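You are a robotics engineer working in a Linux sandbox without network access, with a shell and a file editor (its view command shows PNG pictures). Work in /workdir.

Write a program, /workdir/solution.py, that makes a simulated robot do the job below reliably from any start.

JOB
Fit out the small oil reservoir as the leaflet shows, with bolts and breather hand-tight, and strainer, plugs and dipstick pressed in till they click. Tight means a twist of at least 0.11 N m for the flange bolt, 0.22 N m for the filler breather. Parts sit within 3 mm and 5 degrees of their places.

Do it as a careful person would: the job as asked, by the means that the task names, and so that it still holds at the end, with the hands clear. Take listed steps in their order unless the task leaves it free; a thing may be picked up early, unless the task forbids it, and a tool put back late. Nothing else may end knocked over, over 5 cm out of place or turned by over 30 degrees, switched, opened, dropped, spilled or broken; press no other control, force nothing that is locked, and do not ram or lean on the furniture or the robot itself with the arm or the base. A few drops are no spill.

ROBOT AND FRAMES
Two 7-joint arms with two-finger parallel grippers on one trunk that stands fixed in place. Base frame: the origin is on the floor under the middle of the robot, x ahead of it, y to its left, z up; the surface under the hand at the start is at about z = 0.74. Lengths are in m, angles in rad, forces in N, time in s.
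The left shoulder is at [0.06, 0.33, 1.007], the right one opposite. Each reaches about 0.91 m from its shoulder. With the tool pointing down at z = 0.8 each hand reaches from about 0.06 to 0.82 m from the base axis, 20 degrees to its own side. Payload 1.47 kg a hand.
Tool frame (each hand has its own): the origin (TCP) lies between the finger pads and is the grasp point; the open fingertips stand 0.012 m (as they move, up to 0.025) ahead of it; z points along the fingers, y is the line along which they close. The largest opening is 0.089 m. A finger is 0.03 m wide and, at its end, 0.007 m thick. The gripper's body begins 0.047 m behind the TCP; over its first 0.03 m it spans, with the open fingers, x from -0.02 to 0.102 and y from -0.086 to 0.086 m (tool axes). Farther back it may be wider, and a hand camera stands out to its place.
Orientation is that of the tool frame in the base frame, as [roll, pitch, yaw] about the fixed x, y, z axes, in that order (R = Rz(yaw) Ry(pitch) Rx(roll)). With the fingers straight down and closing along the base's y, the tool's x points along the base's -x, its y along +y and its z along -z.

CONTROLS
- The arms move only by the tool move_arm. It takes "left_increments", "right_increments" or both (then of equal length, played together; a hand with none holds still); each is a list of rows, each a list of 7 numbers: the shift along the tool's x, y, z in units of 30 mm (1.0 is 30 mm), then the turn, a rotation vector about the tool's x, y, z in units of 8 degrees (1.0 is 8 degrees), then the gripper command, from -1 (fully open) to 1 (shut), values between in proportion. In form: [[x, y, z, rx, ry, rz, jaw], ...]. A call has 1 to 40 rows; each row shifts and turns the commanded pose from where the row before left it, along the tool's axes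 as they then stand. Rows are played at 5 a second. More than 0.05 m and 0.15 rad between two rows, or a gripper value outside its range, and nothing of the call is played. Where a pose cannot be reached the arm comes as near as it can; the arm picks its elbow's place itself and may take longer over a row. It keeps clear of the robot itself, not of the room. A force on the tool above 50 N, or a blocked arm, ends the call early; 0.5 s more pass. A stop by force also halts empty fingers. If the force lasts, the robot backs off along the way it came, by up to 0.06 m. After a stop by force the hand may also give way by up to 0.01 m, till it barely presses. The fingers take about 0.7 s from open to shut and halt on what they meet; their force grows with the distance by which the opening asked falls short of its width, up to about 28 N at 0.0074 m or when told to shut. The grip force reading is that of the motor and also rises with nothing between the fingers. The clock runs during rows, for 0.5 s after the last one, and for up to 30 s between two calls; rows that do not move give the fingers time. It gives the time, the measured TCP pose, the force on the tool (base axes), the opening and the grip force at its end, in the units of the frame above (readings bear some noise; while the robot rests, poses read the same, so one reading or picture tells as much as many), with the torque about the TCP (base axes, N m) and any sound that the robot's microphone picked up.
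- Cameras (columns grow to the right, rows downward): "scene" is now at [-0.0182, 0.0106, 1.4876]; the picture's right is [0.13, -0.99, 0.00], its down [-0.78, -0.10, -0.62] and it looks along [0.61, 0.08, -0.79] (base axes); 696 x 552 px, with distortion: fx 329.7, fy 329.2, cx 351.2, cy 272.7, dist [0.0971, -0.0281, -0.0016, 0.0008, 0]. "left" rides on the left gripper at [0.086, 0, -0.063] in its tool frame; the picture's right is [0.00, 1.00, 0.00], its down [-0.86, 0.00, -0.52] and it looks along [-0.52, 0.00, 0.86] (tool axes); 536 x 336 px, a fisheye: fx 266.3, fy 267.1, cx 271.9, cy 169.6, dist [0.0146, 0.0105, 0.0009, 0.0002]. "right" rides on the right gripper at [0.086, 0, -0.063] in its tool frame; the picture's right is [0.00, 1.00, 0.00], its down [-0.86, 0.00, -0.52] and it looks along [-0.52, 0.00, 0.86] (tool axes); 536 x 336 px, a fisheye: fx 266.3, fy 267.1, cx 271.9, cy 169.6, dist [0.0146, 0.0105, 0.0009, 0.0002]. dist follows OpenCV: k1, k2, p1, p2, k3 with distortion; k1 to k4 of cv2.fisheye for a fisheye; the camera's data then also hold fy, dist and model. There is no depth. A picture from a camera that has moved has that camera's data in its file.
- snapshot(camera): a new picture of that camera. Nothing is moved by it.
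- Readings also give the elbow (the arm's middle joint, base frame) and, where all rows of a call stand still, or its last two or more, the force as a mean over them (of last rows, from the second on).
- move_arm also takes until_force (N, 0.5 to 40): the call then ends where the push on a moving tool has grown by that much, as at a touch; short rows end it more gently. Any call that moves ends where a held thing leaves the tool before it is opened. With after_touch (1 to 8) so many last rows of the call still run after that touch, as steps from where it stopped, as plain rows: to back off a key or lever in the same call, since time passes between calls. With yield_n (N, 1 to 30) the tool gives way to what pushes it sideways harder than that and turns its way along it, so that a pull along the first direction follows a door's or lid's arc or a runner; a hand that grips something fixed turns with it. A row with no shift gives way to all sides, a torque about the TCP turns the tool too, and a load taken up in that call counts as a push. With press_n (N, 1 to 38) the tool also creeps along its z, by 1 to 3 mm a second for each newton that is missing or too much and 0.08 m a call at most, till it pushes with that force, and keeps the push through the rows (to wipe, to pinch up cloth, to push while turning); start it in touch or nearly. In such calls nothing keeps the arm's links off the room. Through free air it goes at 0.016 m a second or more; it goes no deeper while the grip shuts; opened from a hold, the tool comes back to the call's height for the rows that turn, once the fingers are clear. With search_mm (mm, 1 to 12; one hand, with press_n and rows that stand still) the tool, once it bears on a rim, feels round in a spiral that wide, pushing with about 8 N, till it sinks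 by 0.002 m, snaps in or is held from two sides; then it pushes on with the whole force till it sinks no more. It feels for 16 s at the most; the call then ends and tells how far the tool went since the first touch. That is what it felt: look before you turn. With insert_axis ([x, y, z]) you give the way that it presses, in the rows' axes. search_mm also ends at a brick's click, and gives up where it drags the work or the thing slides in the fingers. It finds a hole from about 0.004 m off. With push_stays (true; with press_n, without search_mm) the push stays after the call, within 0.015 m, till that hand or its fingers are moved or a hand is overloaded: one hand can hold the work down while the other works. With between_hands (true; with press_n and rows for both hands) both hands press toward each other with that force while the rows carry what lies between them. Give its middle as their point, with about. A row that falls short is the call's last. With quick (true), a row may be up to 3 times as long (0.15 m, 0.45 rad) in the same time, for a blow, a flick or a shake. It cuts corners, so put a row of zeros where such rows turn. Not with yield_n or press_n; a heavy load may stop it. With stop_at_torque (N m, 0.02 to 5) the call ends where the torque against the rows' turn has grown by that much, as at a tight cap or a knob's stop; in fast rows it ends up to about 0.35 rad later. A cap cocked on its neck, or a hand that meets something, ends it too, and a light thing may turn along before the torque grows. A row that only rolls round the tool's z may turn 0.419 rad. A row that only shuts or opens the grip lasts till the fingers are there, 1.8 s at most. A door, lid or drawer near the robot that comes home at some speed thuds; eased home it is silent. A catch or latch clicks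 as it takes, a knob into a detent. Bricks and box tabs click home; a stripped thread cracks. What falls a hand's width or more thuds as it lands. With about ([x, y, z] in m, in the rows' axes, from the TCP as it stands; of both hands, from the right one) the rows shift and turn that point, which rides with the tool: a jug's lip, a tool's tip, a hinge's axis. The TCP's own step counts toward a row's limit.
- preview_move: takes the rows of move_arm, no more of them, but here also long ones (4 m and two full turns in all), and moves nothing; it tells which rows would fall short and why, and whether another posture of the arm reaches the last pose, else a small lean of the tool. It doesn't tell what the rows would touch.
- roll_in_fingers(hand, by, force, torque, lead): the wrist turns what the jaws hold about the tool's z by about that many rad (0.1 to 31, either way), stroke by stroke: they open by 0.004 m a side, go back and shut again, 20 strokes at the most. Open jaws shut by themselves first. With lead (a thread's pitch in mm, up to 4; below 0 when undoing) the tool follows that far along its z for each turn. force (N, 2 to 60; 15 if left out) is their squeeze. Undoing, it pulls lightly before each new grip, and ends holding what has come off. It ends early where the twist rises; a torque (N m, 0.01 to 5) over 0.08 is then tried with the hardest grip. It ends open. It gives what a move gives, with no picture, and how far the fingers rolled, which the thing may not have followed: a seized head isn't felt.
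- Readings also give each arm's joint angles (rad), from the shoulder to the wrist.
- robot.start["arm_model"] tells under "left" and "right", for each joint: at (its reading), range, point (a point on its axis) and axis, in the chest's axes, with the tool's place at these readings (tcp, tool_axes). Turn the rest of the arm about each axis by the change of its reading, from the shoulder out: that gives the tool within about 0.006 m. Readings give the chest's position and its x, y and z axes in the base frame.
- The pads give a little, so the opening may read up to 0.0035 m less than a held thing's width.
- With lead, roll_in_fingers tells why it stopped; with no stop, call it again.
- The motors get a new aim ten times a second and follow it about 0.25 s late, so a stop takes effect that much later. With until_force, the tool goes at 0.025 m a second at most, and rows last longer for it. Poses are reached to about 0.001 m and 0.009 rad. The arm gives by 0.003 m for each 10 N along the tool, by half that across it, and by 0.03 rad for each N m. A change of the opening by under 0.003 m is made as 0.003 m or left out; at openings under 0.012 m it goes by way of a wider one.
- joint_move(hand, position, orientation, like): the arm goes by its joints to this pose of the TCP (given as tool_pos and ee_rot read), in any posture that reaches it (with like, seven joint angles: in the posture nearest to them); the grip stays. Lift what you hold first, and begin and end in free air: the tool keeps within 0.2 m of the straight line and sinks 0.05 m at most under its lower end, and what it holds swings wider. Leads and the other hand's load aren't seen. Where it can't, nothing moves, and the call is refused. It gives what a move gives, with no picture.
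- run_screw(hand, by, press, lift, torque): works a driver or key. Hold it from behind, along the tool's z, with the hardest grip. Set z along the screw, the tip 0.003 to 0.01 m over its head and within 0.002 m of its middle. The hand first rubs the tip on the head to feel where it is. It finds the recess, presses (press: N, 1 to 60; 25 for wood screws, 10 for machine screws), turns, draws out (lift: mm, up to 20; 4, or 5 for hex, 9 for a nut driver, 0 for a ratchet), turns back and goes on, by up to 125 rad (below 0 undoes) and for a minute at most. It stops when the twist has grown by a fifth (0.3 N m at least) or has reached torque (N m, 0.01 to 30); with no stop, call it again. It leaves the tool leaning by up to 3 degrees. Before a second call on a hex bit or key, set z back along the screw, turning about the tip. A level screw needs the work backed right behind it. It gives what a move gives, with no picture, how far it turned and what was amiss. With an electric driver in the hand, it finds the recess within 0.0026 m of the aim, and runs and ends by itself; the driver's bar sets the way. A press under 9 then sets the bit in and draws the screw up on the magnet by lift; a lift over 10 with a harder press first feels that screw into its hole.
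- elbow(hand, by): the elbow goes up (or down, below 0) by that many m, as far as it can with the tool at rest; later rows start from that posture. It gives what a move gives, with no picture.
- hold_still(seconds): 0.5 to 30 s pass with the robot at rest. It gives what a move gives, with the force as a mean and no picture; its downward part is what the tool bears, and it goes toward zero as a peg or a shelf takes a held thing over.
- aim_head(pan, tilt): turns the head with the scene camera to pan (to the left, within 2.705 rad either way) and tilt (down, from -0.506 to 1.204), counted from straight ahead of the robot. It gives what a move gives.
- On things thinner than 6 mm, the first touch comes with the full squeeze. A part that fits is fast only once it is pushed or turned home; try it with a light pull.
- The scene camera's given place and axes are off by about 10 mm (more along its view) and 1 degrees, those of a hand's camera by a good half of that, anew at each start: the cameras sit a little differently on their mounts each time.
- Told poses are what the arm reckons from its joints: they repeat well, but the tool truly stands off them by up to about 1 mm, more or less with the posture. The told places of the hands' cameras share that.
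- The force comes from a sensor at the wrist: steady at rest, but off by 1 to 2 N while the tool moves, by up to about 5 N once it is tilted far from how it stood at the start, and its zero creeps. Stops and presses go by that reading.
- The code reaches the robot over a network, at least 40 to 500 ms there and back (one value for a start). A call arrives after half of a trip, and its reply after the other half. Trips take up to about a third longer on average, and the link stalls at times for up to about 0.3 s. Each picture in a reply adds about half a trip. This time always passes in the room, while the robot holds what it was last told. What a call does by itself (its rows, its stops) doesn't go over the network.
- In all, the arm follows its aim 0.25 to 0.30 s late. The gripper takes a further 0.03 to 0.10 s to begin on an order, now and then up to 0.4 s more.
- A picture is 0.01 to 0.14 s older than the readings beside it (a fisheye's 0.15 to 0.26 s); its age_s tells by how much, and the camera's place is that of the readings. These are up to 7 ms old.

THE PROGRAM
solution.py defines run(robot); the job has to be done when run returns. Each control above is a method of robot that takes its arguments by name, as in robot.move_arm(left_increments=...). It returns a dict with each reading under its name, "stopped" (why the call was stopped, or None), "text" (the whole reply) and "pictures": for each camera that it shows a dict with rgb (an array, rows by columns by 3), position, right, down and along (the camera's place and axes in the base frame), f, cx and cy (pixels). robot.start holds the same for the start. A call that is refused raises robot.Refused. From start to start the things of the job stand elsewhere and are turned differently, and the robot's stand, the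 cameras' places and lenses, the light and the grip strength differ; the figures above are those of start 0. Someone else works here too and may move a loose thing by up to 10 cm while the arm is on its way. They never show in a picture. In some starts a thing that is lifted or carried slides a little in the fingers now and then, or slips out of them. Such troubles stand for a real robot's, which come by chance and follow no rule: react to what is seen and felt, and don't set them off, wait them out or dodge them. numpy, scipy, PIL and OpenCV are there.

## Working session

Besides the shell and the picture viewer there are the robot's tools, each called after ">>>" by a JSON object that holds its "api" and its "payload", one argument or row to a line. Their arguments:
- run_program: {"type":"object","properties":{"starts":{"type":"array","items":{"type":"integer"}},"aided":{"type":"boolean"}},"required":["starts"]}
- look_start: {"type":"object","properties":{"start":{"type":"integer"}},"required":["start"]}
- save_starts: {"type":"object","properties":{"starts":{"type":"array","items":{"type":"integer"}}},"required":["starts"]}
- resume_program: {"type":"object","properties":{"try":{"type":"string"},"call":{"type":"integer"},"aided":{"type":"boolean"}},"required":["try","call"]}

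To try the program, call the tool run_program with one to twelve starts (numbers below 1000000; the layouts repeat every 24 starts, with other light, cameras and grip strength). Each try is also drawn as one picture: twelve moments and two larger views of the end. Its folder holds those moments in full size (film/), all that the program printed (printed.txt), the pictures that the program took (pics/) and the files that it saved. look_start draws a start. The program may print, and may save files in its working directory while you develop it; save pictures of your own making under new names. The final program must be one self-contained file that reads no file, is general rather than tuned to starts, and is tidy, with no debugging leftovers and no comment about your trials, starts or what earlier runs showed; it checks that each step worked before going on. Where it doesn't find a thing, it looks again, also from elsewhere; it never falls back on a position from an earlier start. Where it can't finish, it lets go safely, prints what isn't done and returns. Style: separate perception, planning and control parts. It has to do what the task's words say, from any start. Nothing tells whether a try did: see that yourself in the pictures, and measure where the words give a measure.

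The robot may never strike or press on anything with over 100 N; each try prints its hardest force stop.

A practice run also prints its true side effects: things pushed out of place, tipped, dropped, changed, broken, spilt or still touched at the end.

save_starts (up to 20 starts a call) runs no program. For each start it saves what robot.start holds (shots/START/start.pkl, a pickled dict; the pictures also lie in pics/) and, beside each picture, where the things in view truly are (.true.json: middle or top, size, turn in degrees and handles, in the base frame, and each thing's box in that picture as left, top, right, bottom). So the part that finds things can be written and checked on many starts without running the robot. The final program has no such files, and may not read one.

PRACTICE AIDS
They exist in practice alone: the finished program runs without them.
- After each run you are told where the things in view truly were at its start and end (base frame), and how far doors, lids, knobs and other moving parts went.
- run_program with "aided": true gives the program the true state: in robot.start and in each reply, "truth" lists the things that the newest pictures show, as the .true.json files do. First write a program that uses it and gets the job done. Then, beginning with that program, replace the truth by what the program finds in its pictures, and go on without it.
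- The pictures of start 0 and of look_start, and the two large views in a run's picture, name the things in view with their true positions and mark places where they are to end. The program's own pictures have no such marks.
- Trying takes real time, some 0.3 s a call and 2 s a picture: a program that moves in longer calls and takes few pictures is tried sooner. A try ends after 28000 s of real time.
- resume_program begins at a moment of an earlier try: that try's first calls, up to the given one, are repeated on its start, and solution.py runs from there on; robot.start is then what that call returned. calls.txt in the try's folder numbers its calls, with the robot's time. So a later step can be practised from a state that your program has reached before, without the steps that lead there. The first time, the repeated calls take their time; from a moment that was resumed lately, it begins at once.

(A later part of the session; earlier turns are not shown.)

View /workdir/tmp/ov1.png

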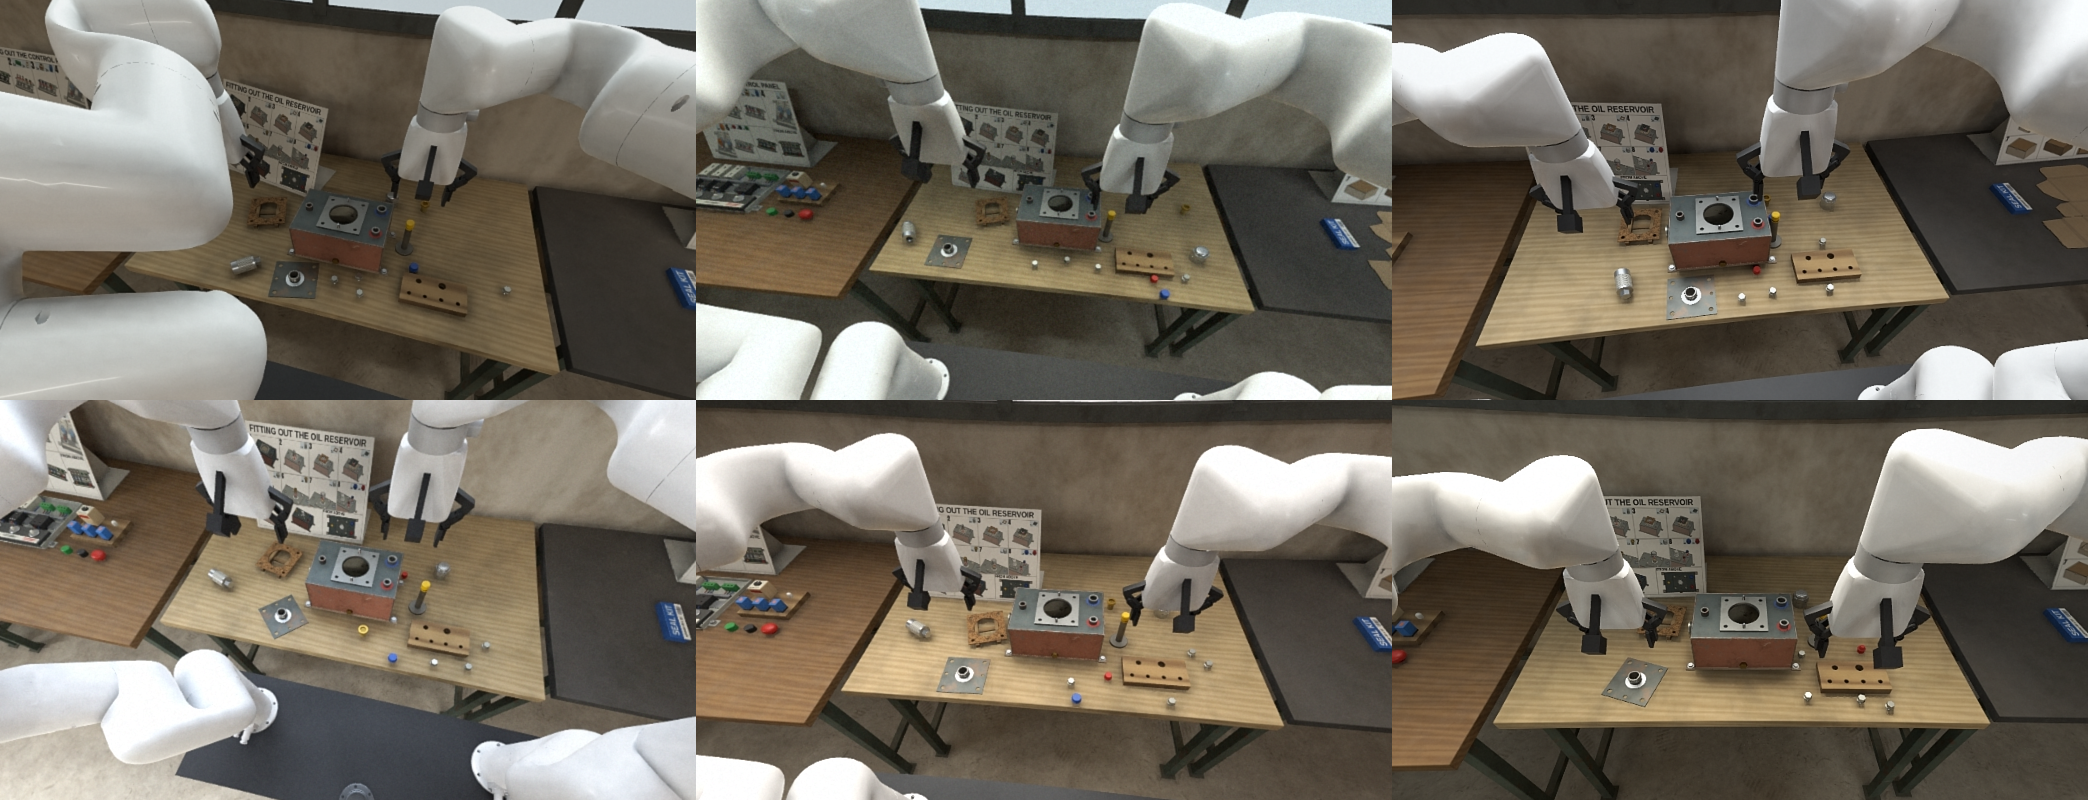

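View /workdir/tmp/ov2.png

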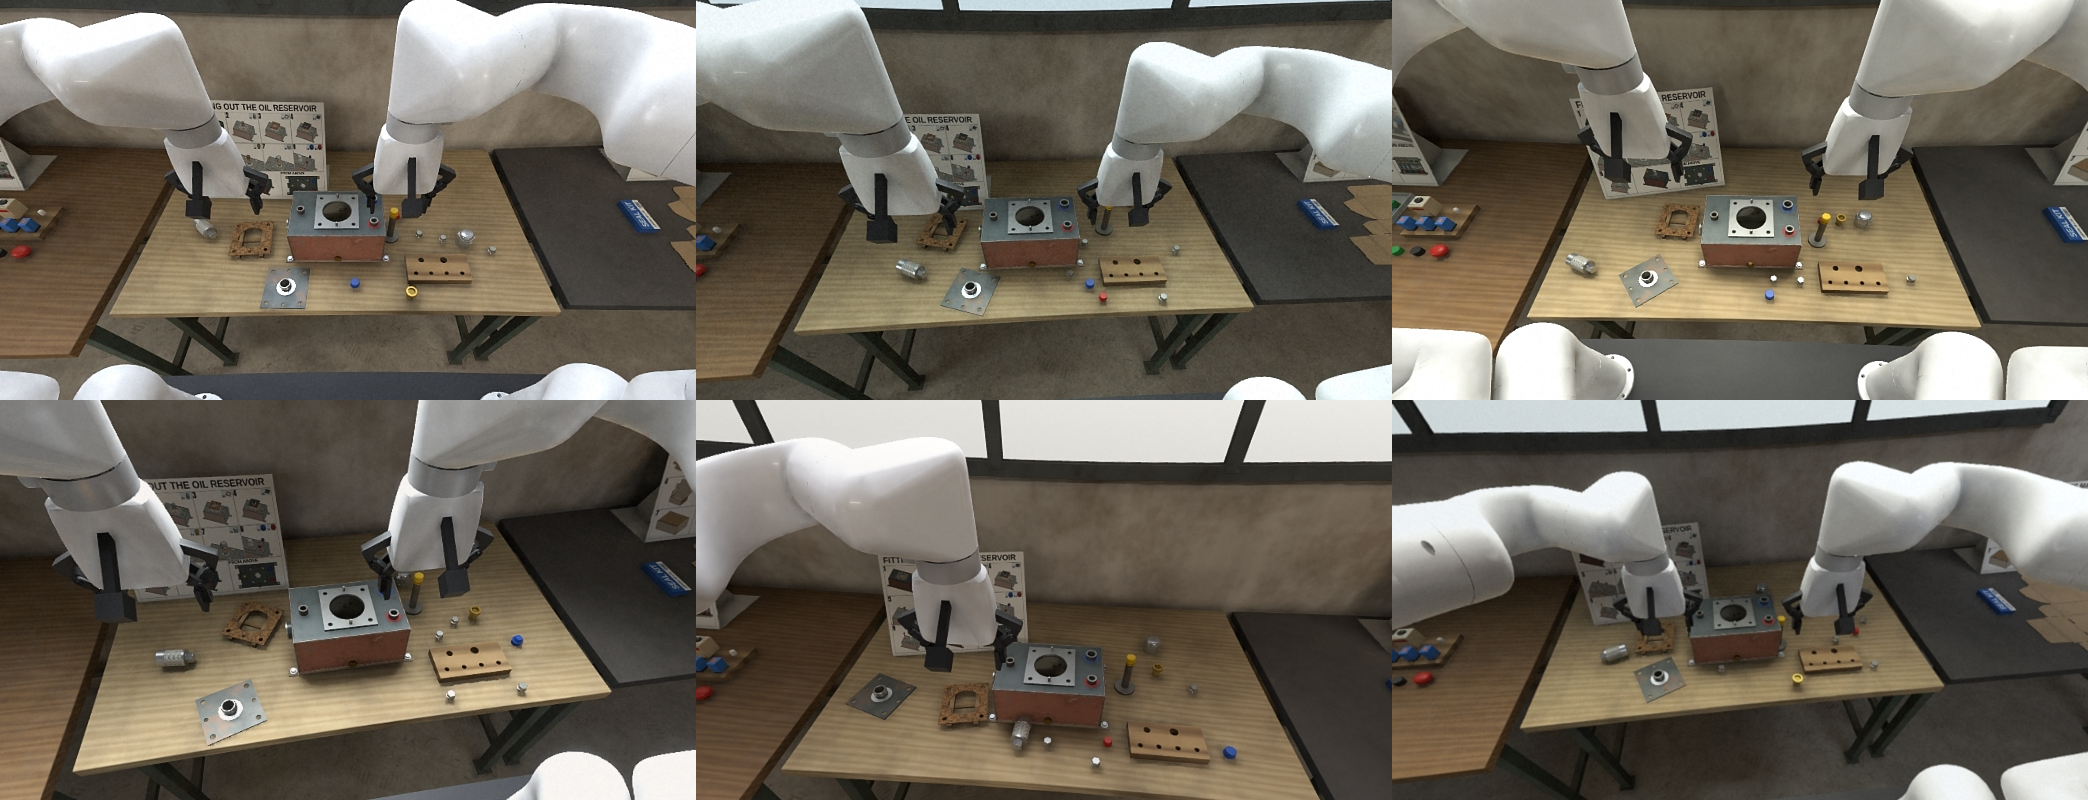

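View /workdir/tmp/ov3.png

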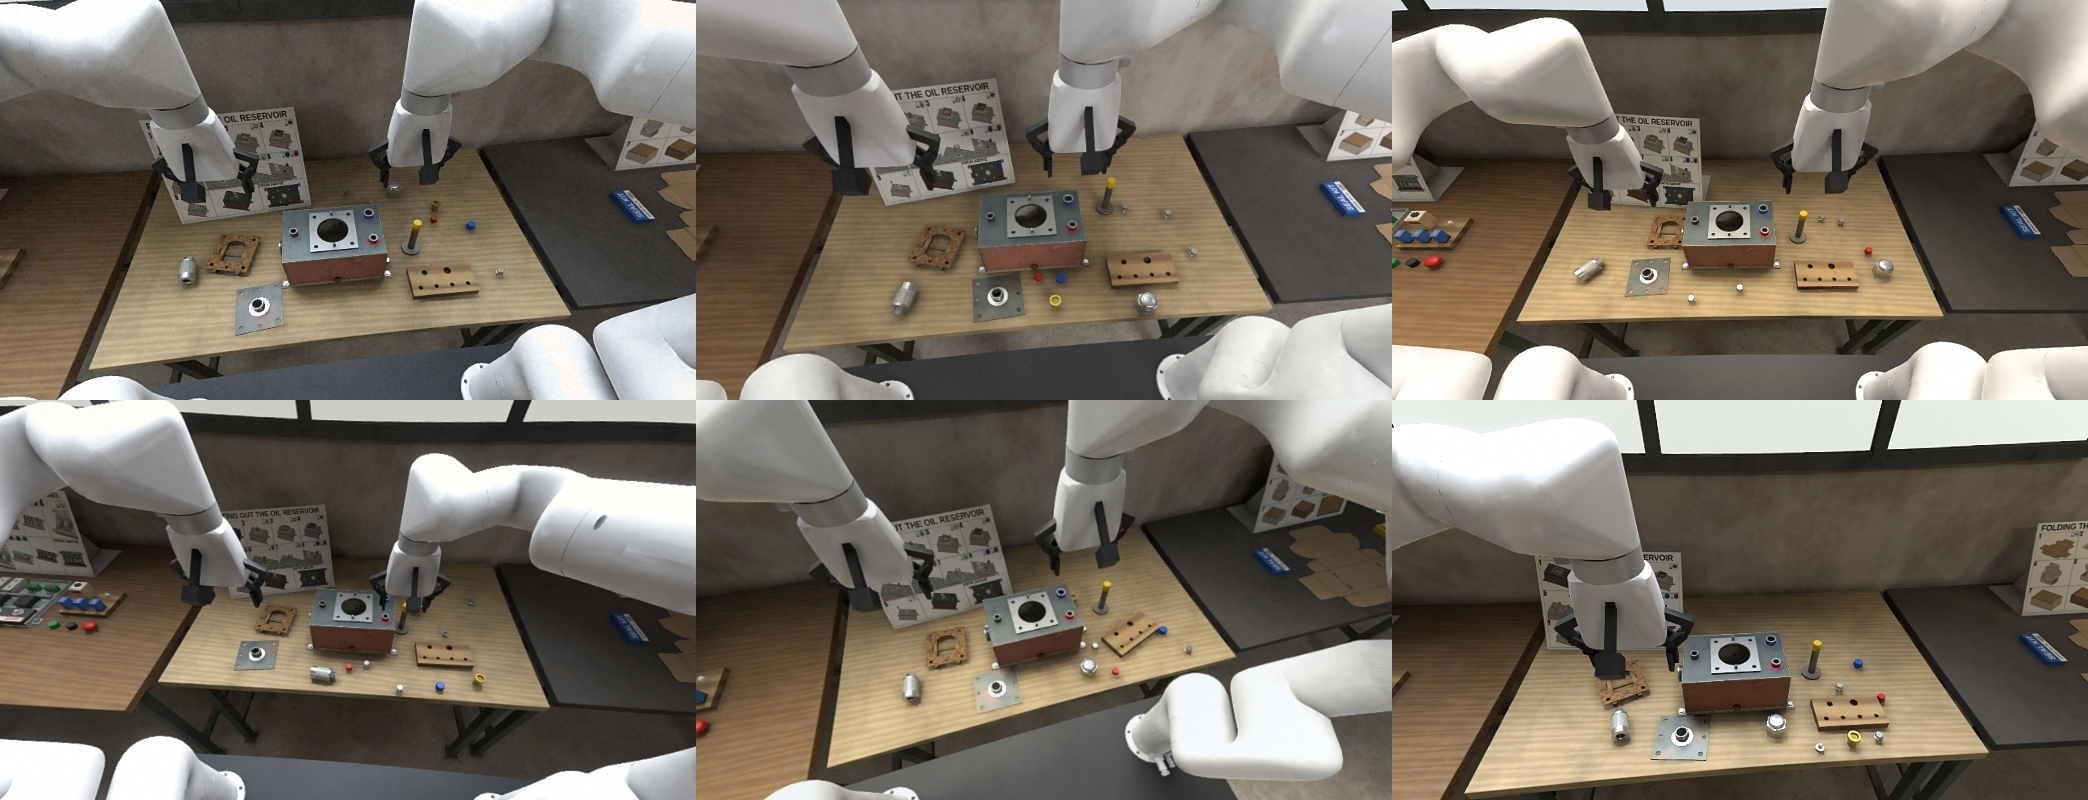

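>>> {"api": "look_start", "payload": {
  "start": 2
}}

```text
clock: 0.0
left_tool_pos: [0.4009, 0.2309, 1.0708]
left_ee_rot: [-3.14, 0.003, -3.141]
left_wrist_force: [0.0, 0.0, 0.0]
left_torque: [0.0, 0.0, 0.0]
left_finger_gap: 0.0887
left_finger_force: 0.0
left_joint angles: [1.45, -0.724, -0.81, 2.122, -0.503, 1.566, -2.356]
left_elbow: [0.0779, 0.501, 1.2499]
right_tool_pos: [0.3796, -0.0948, 1.1204]
right_ee_rot: [3.14, 0.002, 3.141]
right_wrist_force: [0.0, 0.0, 0.0]
right_torque: [0.0, 0.0, 0.0]
right_finger_gap: 0.0887
right_finger_force: 0.0
right_joint angles: [0.824, -0.265, -0.159, 1.873, -0.042, 1.529, -2.47]
right_elbow: [0.0479, -0.355, 1.303]
chest position: [-0.0, 0.0, 1.0071]
chest axes: [[1.0, 0.0, 0.0], [0.0, 1.0, 0.0], [0.0, 0.0, 1.0]]
head pan, tilt: [0.017, 1.0]
pictures: runs/003_start2/pics/000_scene.png, runs/003_start2/pics/000_right.png, runs/003_start2/pics/000_left.png
```

View /workdir/runs/003_start2/pics/000_scene.png

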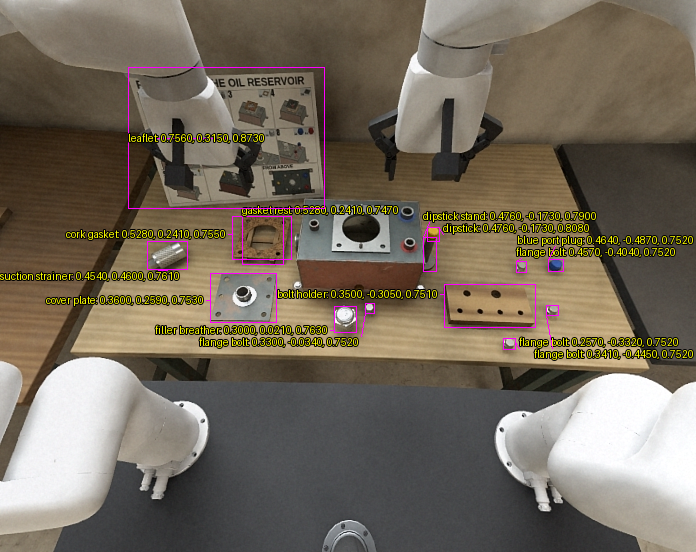

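```bash
cd /workdir; python3 -c "
import pickle
for s in [1,2,3,6,16]:
    st=pickle.load(open(f'shots/{s}/start.pkl','rb'))
    print(s,st['arm_model'])
    print({k:v for k,v in st['pictures']['left'].items() if k!='rgb'})
"
python3 -c "
from PIL import Image
W=Image.new('RGB',(536*3,336*4))
for i,s in enumerate([1,2,3,11,15,21]):
    for j,c in enumerate(['left','right']):
        W.paste(Image.open(f'shots/{s}/pics/000_{c}.png'),((i%3)*536,((i//3)*2+j)*336))
W.save('tmp/hands.png')
"
```

```text
1 {'left': {'at': [0.96534, -0.44035, -0.32376, 2.10487, -0.13771, 1.45752, -2.45568], 'range': [[-3.05433, 3.05433], [-2.02458, 2.05949], [-3.05433, 3.05433], [-0.05236, 3.15905], [-3.05433, 3.05433], [-1.65806, 3.10669], [-3.05433, 3.05433]], 'point': [[0.06, 0.33, 0.0], [0.06, 0.33, 0.0], [-0.0111, 0.4327, 0.265], [0.0283, 0.4052, 0.2863], [0.305, 0.1923, 0.324], [0.305, 0.1923, 0.324], [0.3638, 0.1442, 0.227]], 'axis': [[0.0, 0.0, -1.0], [0.8223, 0.5691, 0.0], [0.2426, -0.3505, -0.9046], [0.6158, 0.7762, -0.1356], [-0.7687, 0.6296, 0.1126], [0.6337, 0.7736, 0.0008], [-0.0008, -0.0004, 1.0]], 'slides': [False, False, False, False, False, False, False], 'tcp': [0.364, 0.1442, 0.0772], 'tool_axes': [[-1.0, 0.0004, -0.0008], [0.0004, 1.0, 0.0004], [0.0008, 0.0004, -1.0]]}, 'right': {'at': [1.12539, -0.46461, -0.42603, 1.94726, -0.18867, 1.62141, -2.41274], 'range': [[-3.05433, 3.05433], [-2.02458, 2.05949], [-3.05433, 3.05433], [-0.05236, 3.15905], [-3.05433, 3.05433], [-1.65806, 3.10669], [-3.05433, 3.05433]], 'point': [[0.06, -0.33, 0.0], [0.06, -0.33, 0.0], [0.0034, -0.4485, 0.2619], [0.0414, -0.4193, 0.2834], [0.3029, -0.2043, 0.3768], [0.3029, -0.2043, 0.3768], [0.3597, -0.1538, 0.2798]], 'axis': [[0.0, 0.0, 1.0], [-0.9025, 0.4308, 0.0], [-0.193, -0.4044, 0.894], [-0.6627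, 0.7257, 0.1852], [0.7439, 0.6663, 0.0508], [-0.6671, 0.7449, -0.0022], [0.0016, -0.0015, -1.0]], 'slides': [False, False, False, False, False, False, False], 'tcp': [0.3599, -0.154, 0.13], 'tool_axes': [[-1.0, -0.0015, -0.0016], [-0.0015, 1.0, -0.0015], [0.0016, -0.0015, -1.0]]}}
{'position': array([0.2786, 0.144 , 1.148 ]), 'right': array([1.0e-04, 1.0e+00, 1.2e-03]), 'down': array([ 8.557e-01, -7.000e-04,  5.175e-01]), 'along': array([ 0.5175,  0.001 , -0.8557]), 'f': 266.3, 'cx': 271.9, 'cy': 169.6, 'fy': 267.1, 'dist': array([0.0146, 0.0105, 0.0009, 0.0002]), 'model': 'fisheye', 'age_s': 0.183}
2 {'left': {'at': [1.45019, -0.72466, -0.81053, 2.12162, -0.50213, 1.56556, -2.35654], 'range': [[-3.05433, 3.05433], [-2.02458, 2.05949], [-3.05433, 3.05433], [-0.05236, 3.15905], [-3.05433, 3.05433], [-1.65806, 3.10669], [-3.05433, 3.05433]], 'point': [[0.06, 0.33, 0.0], [0.06, 0.33, 0.0], [0.0366, 0.5228, 0.2194], [0.0777, 0.5005, 0.2433], [0.3465, 0.2847, 0.3104], [0.3465, 0.2847, 0.3104], [0.4005, 0.2309, 0.2136]], 'axis': [[0.0, 0.0, -1.0], [0.9927, 0.1203, 0.0], [0.0798, -0.6581, -0.7487], [0.6188, 0.6215, -0.4804], [-0.7076, 0.7066, 0.0027], [0.7066, 0.7076, 0.0011], [-0.0026, 0.0011, 1.0]], 'slides': [False, False, False, False, False, False, False], 'tcp': [0.4009, 0.2308, 0.0638], 'tool_axes': [[-1.0, -0.0003, -0.0026], [-0.0003, 1.0, -0.0011], [0.0026, -0.0011, -1.0]]}, 'right': {'at': [0.82449, -0.26477, -0.15848, 1.87221, -0.04119, 1.52961, -2.46894], 'range': [[-3.05433, 3.05433], [-2.02458, 2.05949], [-3.05433, 3.05433], [-0.05236, 3.15905], [-3.05433, 3.05433], [-1.65806, 3.10669], [-3.05433, 3.05433]], 'point': [[0.06, -0.33, 0.0], [0.06, -0.33, 0.0], [0.008, -0.3863, 0.2828], [0.048, -0.3552, 0.2964], [0.32, -0.1424, 0.3601], [0.32, -0.1424, 0.3601], [0.3796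, -0.095, 0.2632]], 'axis': [[0.0, 0.0, 1.0], [-0.7342, 0.679, 0.0], [-0.1776, -0.1921, 0.9652], [-0.6215, 0.7823, 0.0413], [0.7813, 0.6228, -0.0398], [-0.6233, 0.782, 0.0001], [0.001, 0.0009, -1.0]], 'slides': [False, False, False, False, False, False, False], 'tcp': [0.3797, -0.0948, 0.1134], 'tool_axes': [[-1.0, -0.0003, -0.001], [-0.0003, 1.0, 0.0009], [0.001, 0.0009, -1.0]]}}
{'position': array([0.3155, 0.2306, 1.1341]), 'right': array([-8.e-04,  1.e+00, -5.e-04]), 'down': array([0.8539, 0.001 , 0.5206]), 'along': array([ 0.5206, -0.    , -0.8539]), 'f': 266.3, 'cx': 271.9, 'cy': 169.6, 'fy': 267.1, 'dist': array([0.0146, 0.0105, 0.0009, 0.0002]), 'model': 'fisheye', 'age_s': 0.216}
3 {'left': {'at': [0.5791, -0.111, -0.06196, 1.91864, -0.0089, 1.33588, -2.62218], 'range': [[-3.05433, 3.05433], [-2.02458, 2.05949], [-3.05433, 3.05433], [-0.05236, 3.15905], [-3.05433, 3.05433], [-1.65806, 3.10669], [-3.05433, 3.05433]], 'point': [[0.06, 0.33, 0.0], [0.06, 0.33, 0.0], [0.0328, 0.3478, 0.2912], [0.0782, 0.322, 0.297], [0.3833, 0.1482, 0.2919], [0.3833, 0.1482, 0.2919], [0.4492, 0.1108, 0.1948]], 'axis': [[0.0, 0.0, -1.0], [0.5472, 0.837, 0.0], [0.0928, -0.0606, -0.9938], [0.4947, 0.869, -0.0069], [-0.844, 0.4823, 0.2347], [0.4965, 0.868, 0.0017], [0.0008, -0.0025, 1.0]], 'slides': [False, False, False, False, False, False, False], 'tcp': [0.4491, 0.1111, 0.045], 'tool_axes': [[-1.0, 0.0002, 0.0008], [0.0002, 1.0, 0.0025], [-0.0008, 0.0025, -1.0]]}, 'right': {'at': [1.29032, -0.74246, -0.7491, 2.22826, -0.48014, 1.51215, -2.42112], 'range': [[-3.05433, 3.05433], [-2.02458, 2.05949], [-3.05433, 3.05433], [-0.05236, 3.15905], [-3.05433, 3.05433], [-1.65806, 3.10669], [-3.05433, 3.05433]], 'point': [[0.06, -0.33, 0.0], [0.06, -0.33, 0.0], [0.0052, -0.5203, 0.2159], [0.0474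, -0.503, 0.2419], [0.331, -0.3018, 0.2905], [0.331, -0.3018, 0.2905], [0.3882, -0.2518, 0.1935]], 'axis': [[0.0, 0.0, 1.0], [-0.9609, 0.2768, 0.0], [-0.1872, -0.6496, 0.7369], [-0.5647, 0.6849, 0.4604], [0.7506, 0.6582, -0.0585], [-0.6594, 0.7518, -0.0008], [0.0006, -0.0006, -1.0]], 'slides': [False, False, False, False, False, False, False], 'tcp': [0.3883, -0.2518, 0.0437], 'tool_axes': [[-1.0, 0.0005, -0.0006], [0.0005, 1.0, -0.0006], [0.0006, -0.0006, -1.0]]}}
{'position': array([0.3638, 0.1104, 1.1158]), 'right': array([-3.0e-04,  1.0e+00,  2.4e-03]), 'down': array([ 0.8564, -0.001 ,  0.5162]), 'along': array([ 0.5162,  0.0022, -0.8564]), 'f': 266.3, 'cx': 271.9, 'cy': 169.6, 'fy': 267.1, 'dist': array([0.0146, 0.0105, 0.0009, 0.0002]), 'model': 'fisheye', 'age_s': 0.219}
6 {'left': {'at': [-1.1308, -0.70284, 0.65747, 2.07939, 0.40945, 1.64567, 2.57471], 'range': [[-3.05433, 3.05433], [-2.02458, 2.05949], [-3.05433, 3.05433], [-0.05236, 3.15905], [-3.05433, 3.05433], [-1.65806, 3.10669], [-3.05433, 3.05433]], 'point': [[0.06, 0.33, 0.0], [0.06, 0.33, 0.0], [-0.0207, 0.1586, 0.2236], [0.0219, 0.1737, 0.2504], [0.3221, 0.328, 0.3472], [0.3221, 0.328, 0.3472], [0.3864, 0.3686, 0.2502]], 'axis': [[0.0, 0.0, -1.0], [-0.9047, 0.426, 0.0], [0.2754, 0.5848, -0.763], [-0.5175, 0.759, 0.3951], [-0.8417, -0.5346, -0.0754], [-0.536, 0.8442, -0.0021], [-0.0016, 0.0014, 1.0]], 'slides': [False, False, False, False, False, False, False], 'tcp': [0.3866, 0.3683, 0.1004], 'tool_axes': [[-1.0, 0.0013, -0.0016], [0.0013, 1.0, -0.0014], [0.0016, -0.0014, -1.0]]}, 'right': {'at': [0.49218, 0.1508, 0.21415, 1.53275, -0.03194, 1.46171, -2.43404], 'range': [[-3.05433, 3.05433], [-2.02458, 2.05949], [-3.05433, 3.05433], [-0.05236, 3.15905], [-3.05433, 3.05433], [-1.65806, 3.10669], [-3.05433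, 3.05433]], 'point': [[0.06, -0.33, 0.0], [0.06, -0.33, 0.0], [0.0988, -0.3092, 0.2897], [0.1382, -0.2754, 0.282], [0.405, -0.0505, 0.3217], [0.405, -0.0505, 0.3217], [0.4627, -0.0011, 0.2247]], 'axis': [[0.0, 0.0, 1.0], [-0.4726, 0.8813, 0.0], [0.1323, 0.071, 0.9887], [-0.647, 0.7618, 0.0319], [0.7554, 0.6461, -0.109], [-0.65, 0.7599, 0.0002], [-0.0002, 0.0001, -1.0]], 'slides': [False, False, False, False, False, False, False], 'tcp': [0.4627, -0.0011, 0.0749], 'tool_axes': [[-1.0, 0.0, 0.0002], [0.0, 1.0, 0.0001], [-0.0002, 0.0001, -1.0]]}}
{'position': array([0.3013, 0.3682, 1.1709]), 'right': array([ 1.e-03,  1.e+00, -7.e-04]), 'down': array([ 8.560e-01, -5.000e-04,  5.171e-01]), 'along': array([ 0.5171, -0.0012, -0.856 ]), 'f': 266.3, 'cx': 271.9, 'cy': 169.6, 'fy': 267.1, 'dist': array([0.0146, 0.0105, 0.0009, 0.0002]), 'model': 'fisheye', 'age_s': 0.209}
16 {'left': {'at': [1.13446, -0.45937, -0.43127, 1.93051, -0.18745, 1.63188, -2.40995], 'range': [[-3.05433, 3.05433], [-2.02458, 2.05949], [-3.05433, 3.05433], [-0.05236, 3.15905], [-3.05433, 3.05433], [-1.65806, 3.10669], [-3.05433, 3.05433]], 'point': [[0.06, 0.33, 0.0], [0.06, 0.33, 0.0], [0.0051, 0.4477, 0.2626], [0.043, 0.4183, 0.2838], [0.3035, 0.2038, 0.3809], [0.3035, 0.2038, 0.3809], [0.3602, 0.153, 0.2839]], 'axis': [[0.0, 0.0, -1.0], [0.9063, 0.4227, 0.0], [0.1874, -0.4019, -0.8963], [0.6649, 0.7235, -0.1854], [-0.7427, 0.6668, -0.0616], [0.668, 0.7442, 0.0007], [-0.0008, -0.0002, 1.0]], 'slides': [False, False, False, False, False, False, False], 'tcp': [0.3603, 0.153, 0.1341], 'tool_axes': [[-1.0, -0.0002, -0.0008], [-0.0002, 1.0, 0.0002], [0.0008, 0.0002, -1.0]]}, 'right': {'at': [-0.85277, -0.26843, 0.16057, 1.99561, 0.04241, 1.4111, 2.43683], 'range': [[-3.05433, 3.05433], [-2.02458, 2.05949], [-3.05433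, 3.05433], [-0.05236, 3.15905], [-3.05433, 3.05433], [-1.65806, 3.10669], [-3.05433, 3.05433]], 'point': [[0.06, -0.33, 0.0], [0.06, -0.33, 0.0], [0.0089, -0.2715, 0.2825], [0.0481, -0.3036, 0.2963], [0.3172, -0.5281, 0.3183], [0.3172, -0.5281, 0.3183], [0.3751, -0.5774, 0.2213]], 'axis': [[0.0, 0.0, 1.0], [0.7531, 0.6579, 0.0], [-0.1744, 0.1997, 0.9642], [0.642, 0.7655, -0.0424], [0.7521, -0.6396, -0.1589], [0.6477, 0.7619, -0.0005], [-0.0002, -0.0004, -1.0]], 'slides': [False, False, False, False, False, False, False], 'tcp': [0.3751, -0.5774, 0.0715], 'tool_axes': [[-1.0, -0.0001, 0.0002], [-0.0001, 1.0, -0.0004], [-0.0002, -0.0004, -1.0]]}}
{'position': array([0.2749, 0.1525, 1.2047]), 'right': array([-1.e-03,  1.e+00, -2.e-04]), 'down': array([0.8553, 0.0009, 0.5181]), 'along': array([ 5.181e-01,  4.000e-04, -8.553e-01]), 'f': 266.3, 'cx': 271.9, 'cy': 169.6, 'fy': 267.1, 'dist': array([0.0146, 0.0105, 0.0009, 0.0002]), 'model': 'fisheye', 'age_s': 0.155}
```

View /workdir/tmp/hands.png

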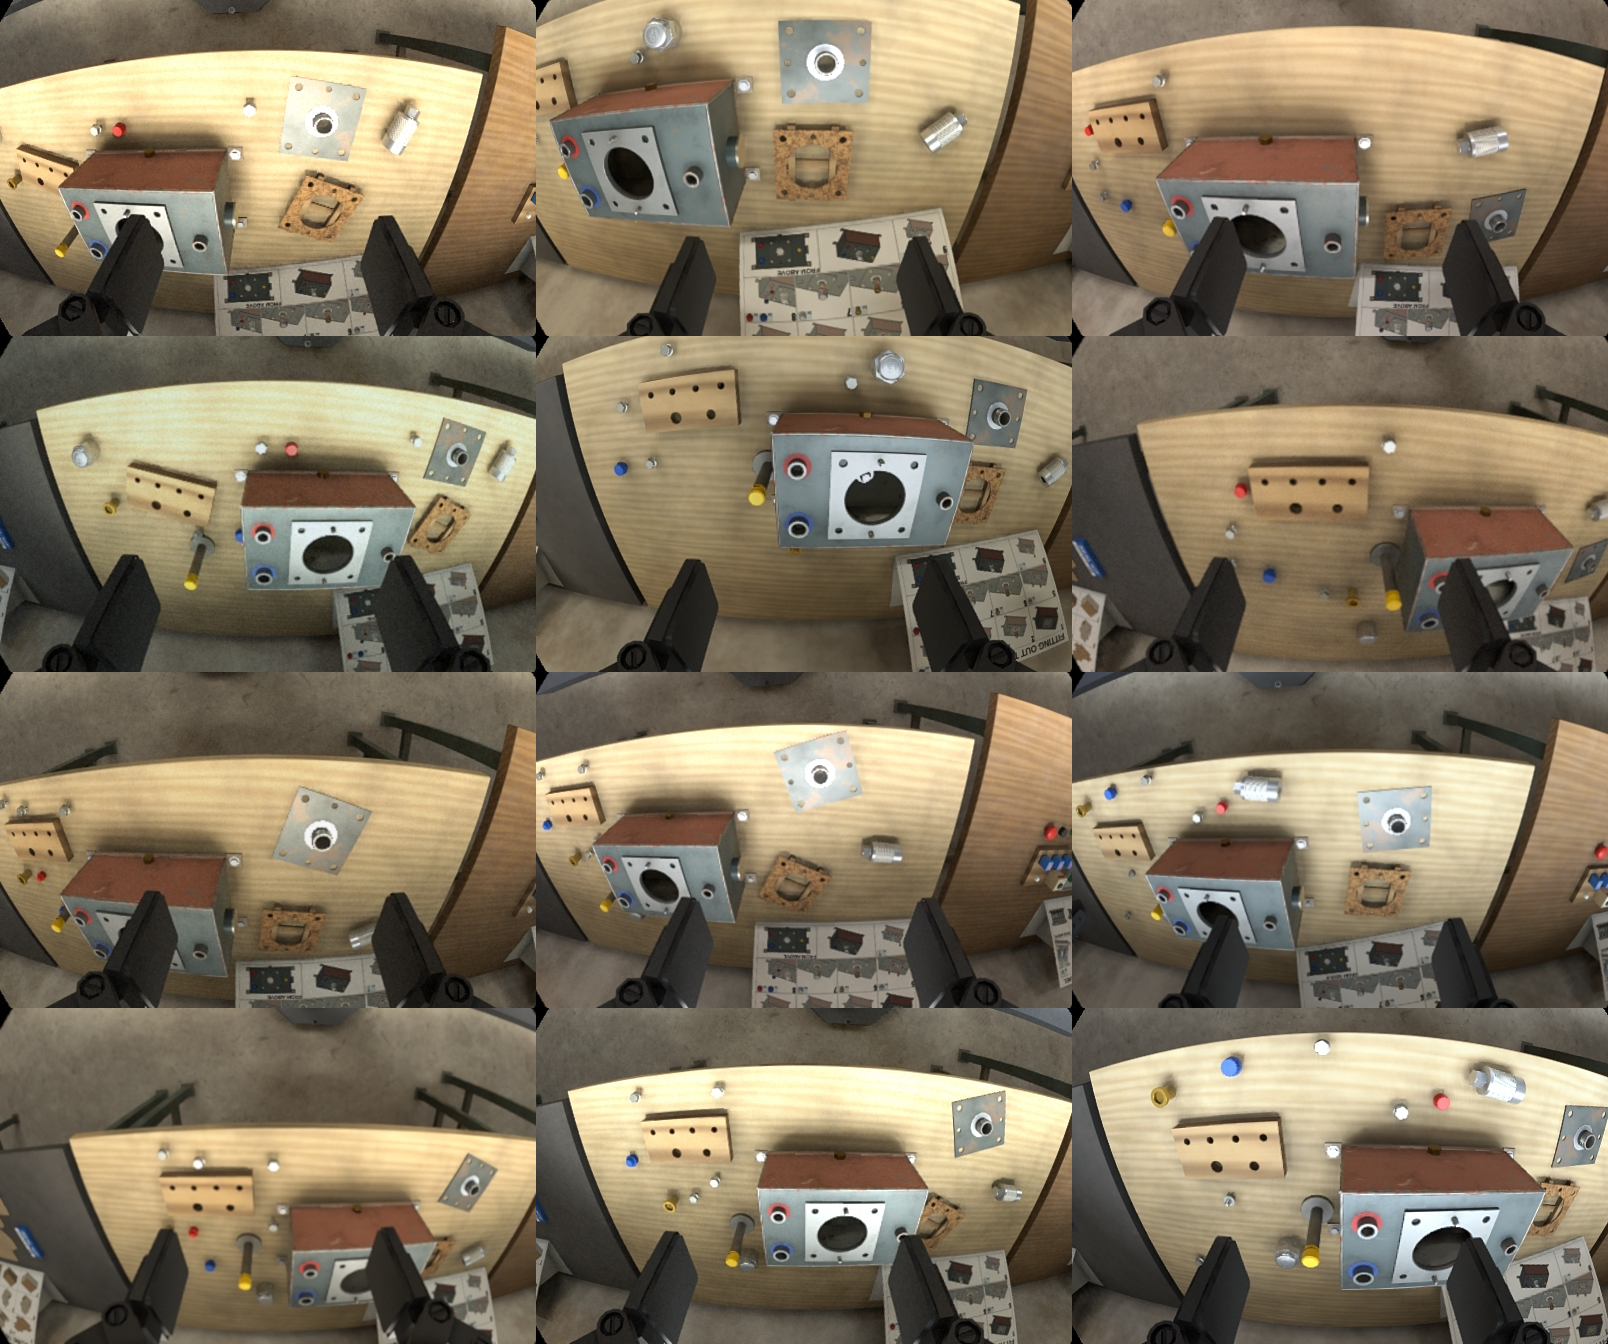

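```bash
cd /workdir; cat > solution.py <<'EOF'
import numpy as np, os, time, sys
def show(tag,r):
    print('==',tag,[k for k in r.keys()], list(r.get('pictures',{}).keys()))
    print(r['text'])
def run(robot):
    print(os.getcwd(), os.listdir('.'), sys.version)
    print([a for a in dir(robot) if not a.startswith('_')])
    print(robot.start.get('truth'))
    t=time.time()
    r=robot.move_arm(right_increments=[[0,0,0.5,0,0,0,-1]]*2); show('move',r); print(time.time()-t); t=time.time()
    r=robot.snapshot(camera='right'); show('snap',r); print(time.time()-t); t=time.time()
    r=robot.preview_move(right_increments=[[0,0,3,0,0,0,-1],[-20,0,0,0,0,0,-1]]); show('prev',r); print(time.time()-t); t=time.time()
    r=robot.joint_move(hand='right',position=[0.45,-0.2,0.95],orientation=[np.pi,0,np.pi]); show('jm',r); print(time.time()-t); t=time.time()
    r=robot.hold_still(seconds=0.5); show('hold',r); print(time.time()-t); t=time.time()
    r=robot.aim_head(pan=0,tilt=0.9); show('head',r); print(time.time()-t); t=time.time()
    r=robot.move_arm(right_increments=[[0,0,0,0,0,0,1]]); show('move',r); print(time.time()-t); t=time.time()
    r=robot.move_arm(right_increments=[[0,0,0,0,0,0,0]],left_increments=[[0,0,0,0,0,0,0]]); show('move',r); print(time.time()-t); t=time.time()
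    r=robot.elbow(hand='right',by=0.03); show('elbow',r); print(time.time()-t); t=time.time()
    r=robot.roll_in_fingers(hand='right',by=1.0); show('roll',r); print(time.time()-t); t=time.time()
EOF
```

```text
(no output)
```

>>> {"api": "run_program", "payload": {
  "starts": [2],
  "aided": true
}}

```text
start 2: the program ran to its end; ended at 12 s after 10 calls; force stops 0; side effects: none; picture: runs/004_start2/film.png
truly, at the start (base frame, m): cork gasket middle [0.528, 0.241, 0.755], turned -91.0 degrees; cover plate middle [0.36, 0.259, 0.753], turned -179.0 degrees; filler screen middle [0.639, -0.129, 0.758], turned -71.0 degrees; suction strainer middle [0.454, 0.46, 0.761], turned 131.0 degrees; flange bolt middle [0.457, -0.404, 0.752], turned -48.0 degrees; flange bolt middle [0.257, -0.332, 0.752], turned -23.0 degrees; flange bolt middle [0.341, -0.445, 0.752], turned -93.0 degrees; flange bolt middle [0.33, -0.034, 0.752], turned 80.0 degrees; filler breather middle [0.3, 0.021, 0.763], turned -172.0 degrees; blue port plug middle [0.464, -0.487, 0.752], turned -169.0 degrees; dipstick middle [0.476, -0.173, 0.808], turned -91.0 degrees; gasket rest middle [0.528, 0.241, 0.747], turned -91.0 degrees; dipstick stand middle [0.476, -0.173, 0.79], turned -91.0 degrees; bolt holder middle [0.35, -0.305, 0.751], turned -90.0 degrees; leaflet middle [0.756, 0.315, 0.873], turned -82.0 degrees
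truly, at the end (base frame, m): cork gasket middle [0.528, 0.241, 0.755], turned -91.0 degrees; cover plate middle [0.36, 0.259, 0.753], turned -179.0 degrees; filler screen middle [0.639, -0.129, 0.758], turned -71.0 degrees; suction strainer middle [0.454, 0.46, 0.761], turned 131.0 degrees; flange bolt middle [0.457, -0.404, 0.752], turned -48.0 degrees; flange bolt middle [0.257, -0.332, 0.752], turned -23.0 degrees; flange bolt middle [0.341, -0.445, 0.752], turned -93.0 degrees; flange bolt middle [0.33, -0.034, 0.752], turned 80.0 degrees; filler breather middle [0.3, 0.021, 0.763], turned -172.0 degrees; blue port plug middle [0.464, -0.487, 0.752], turned -169.0 degrees; dipstick middle [0.476, -0.173, 0.808], turned -91.0 degrees; dipstick stand middle [0.476, -0.173, 0.79], turned -91.0 degrees; bolt holder middle [0.35, -0.305, 0.751], turned -90.0 degrees; gasket rest middle [0.528, 0.241, 0.747], turned -91.0 degrees; leaflet middle [0.756, 0.315, 0.873], turned -82.0 degrees
w', 'right_tool_pos', 'right_ee_rot', 'right_wrist_force', 'right_torque', 'right_finger_gap', 'right_finger_force', 'right_joint angles', 'right_elbow', 'right hand out of reach, approached as far as the arm can', 'chest position', 'chest axes', 'head pan, tilt', 'truth', 'pictures'] []
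clock: 9.4
left_tool_pos: [0.4009, 0.2309, 1.0708]
left_ee_rot: [-3.14, 0.003, -3.141]
left_wrist_force: [-0.2, 0.0, -0.1]
left_torque: [0.0, -0.04, 0.01]
left_finger_gap: 0.0443
left_finger_force: 0.1
left_joint angles: [1.45, -0.724, -0.81, 2.122, -0.503, 1.566, -2.356]
left_elbow: [0.0781, 0.5, 1.2499]
right_tool_pos: [0.4502, -0.2002, 0.9504]
right_ee_rot: [3.141, 0.001, 3.142]
right_wrist_force: [0.2, 0.0, 0.2]
right_torque: [0.0, 0.03, 0.0]
right_finger_gap: 0.045
right_finger_force: 0.0
right_joint angles: [0.777, -0.194, -0.435, 2.279, -0.094, 1.038, -2.744]
right_elbow: [0.0691, -0.3528, 1.3041]
right hand out of reach, approached as far as the arm can: row 1
chest position: [-0.0, 0.0, 1.0071]
chest axes: [[1.0, 0.0, 0.0], [0.0, 1.0, 0.0], [0.0, 0.0, 1.0]]
head pan, tilt: [0.0, 0.901]
0.7561161518096924
== roll ['stopped', 'text', 'clock', 'left_tool_pos', 'left_ee_rot', 'left_wrist_force', 'left_mean force', 'left_torque', 'left_finger_gap', 'left_finger_force', 'left_joint angles', 'left_elbow', 'right_tool_pos', 'right_ee_rot', 'right_wrist_force', 'right_mean force', 'right_torque', 'right_finger_gap', 'right_finger_force', 'right_joint angles', 'right_elbow', 'chest position', 'chest axes', 'head pan, tilt', 'fingers rolled', 'strokes', 'truth', 'pictures'] []
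clock: 11.9
left_tool_pos: [0.4009, 0.2308, 1.0708]
left_ee_rot: [-3.14, 0.003, -3.141]
left_wrist_force: [-0.1, -0.1, -0.1]
left_mean force: [-0.13, -0.04, -0.08]
left_torque: [0.01, -0.02, 0.01]
left_finger_gap: 0.0443
left_finger_force: 0.1
left_joint angles: [1.45, -0.724, -0.81, 2.122, -0.503, 1.566, -2.356]
left_elbow: [0.0781, 0.5, 1.2499]
right_tool_pos: [0.4502, -0.2002, 0.9504]
right_ee_rot: [3.141, 0.001, 3.142]
right_wrist_force: [0.2, 0.1, 0.1]
right_mean force: [0.14, 0.0, 0.11]
right_torque: [-0.02, 0.03, 0.0]
right_finger_gap: 0.0
right_finger_force: 20.9
right_joint angles: [0.777, -0.194, -0.435, 2.279, -0.094, 1.038, -2.744]
right_elbow: [0.0691, -0.3528, 1.3041]
chest position: [-0.0, 0.0, 1.0071]
chest axes: [[1.0, 0.0, 0.0], [0.0, 1.0, 0.0], [0.0, 0.0, 1.0]]
head pan, tilt: [0.0, 0.901]
fingers rolled: 0.0
strokes: 0
stopped: the jaws are shut, and hold nothing
2.2794032096862793
```

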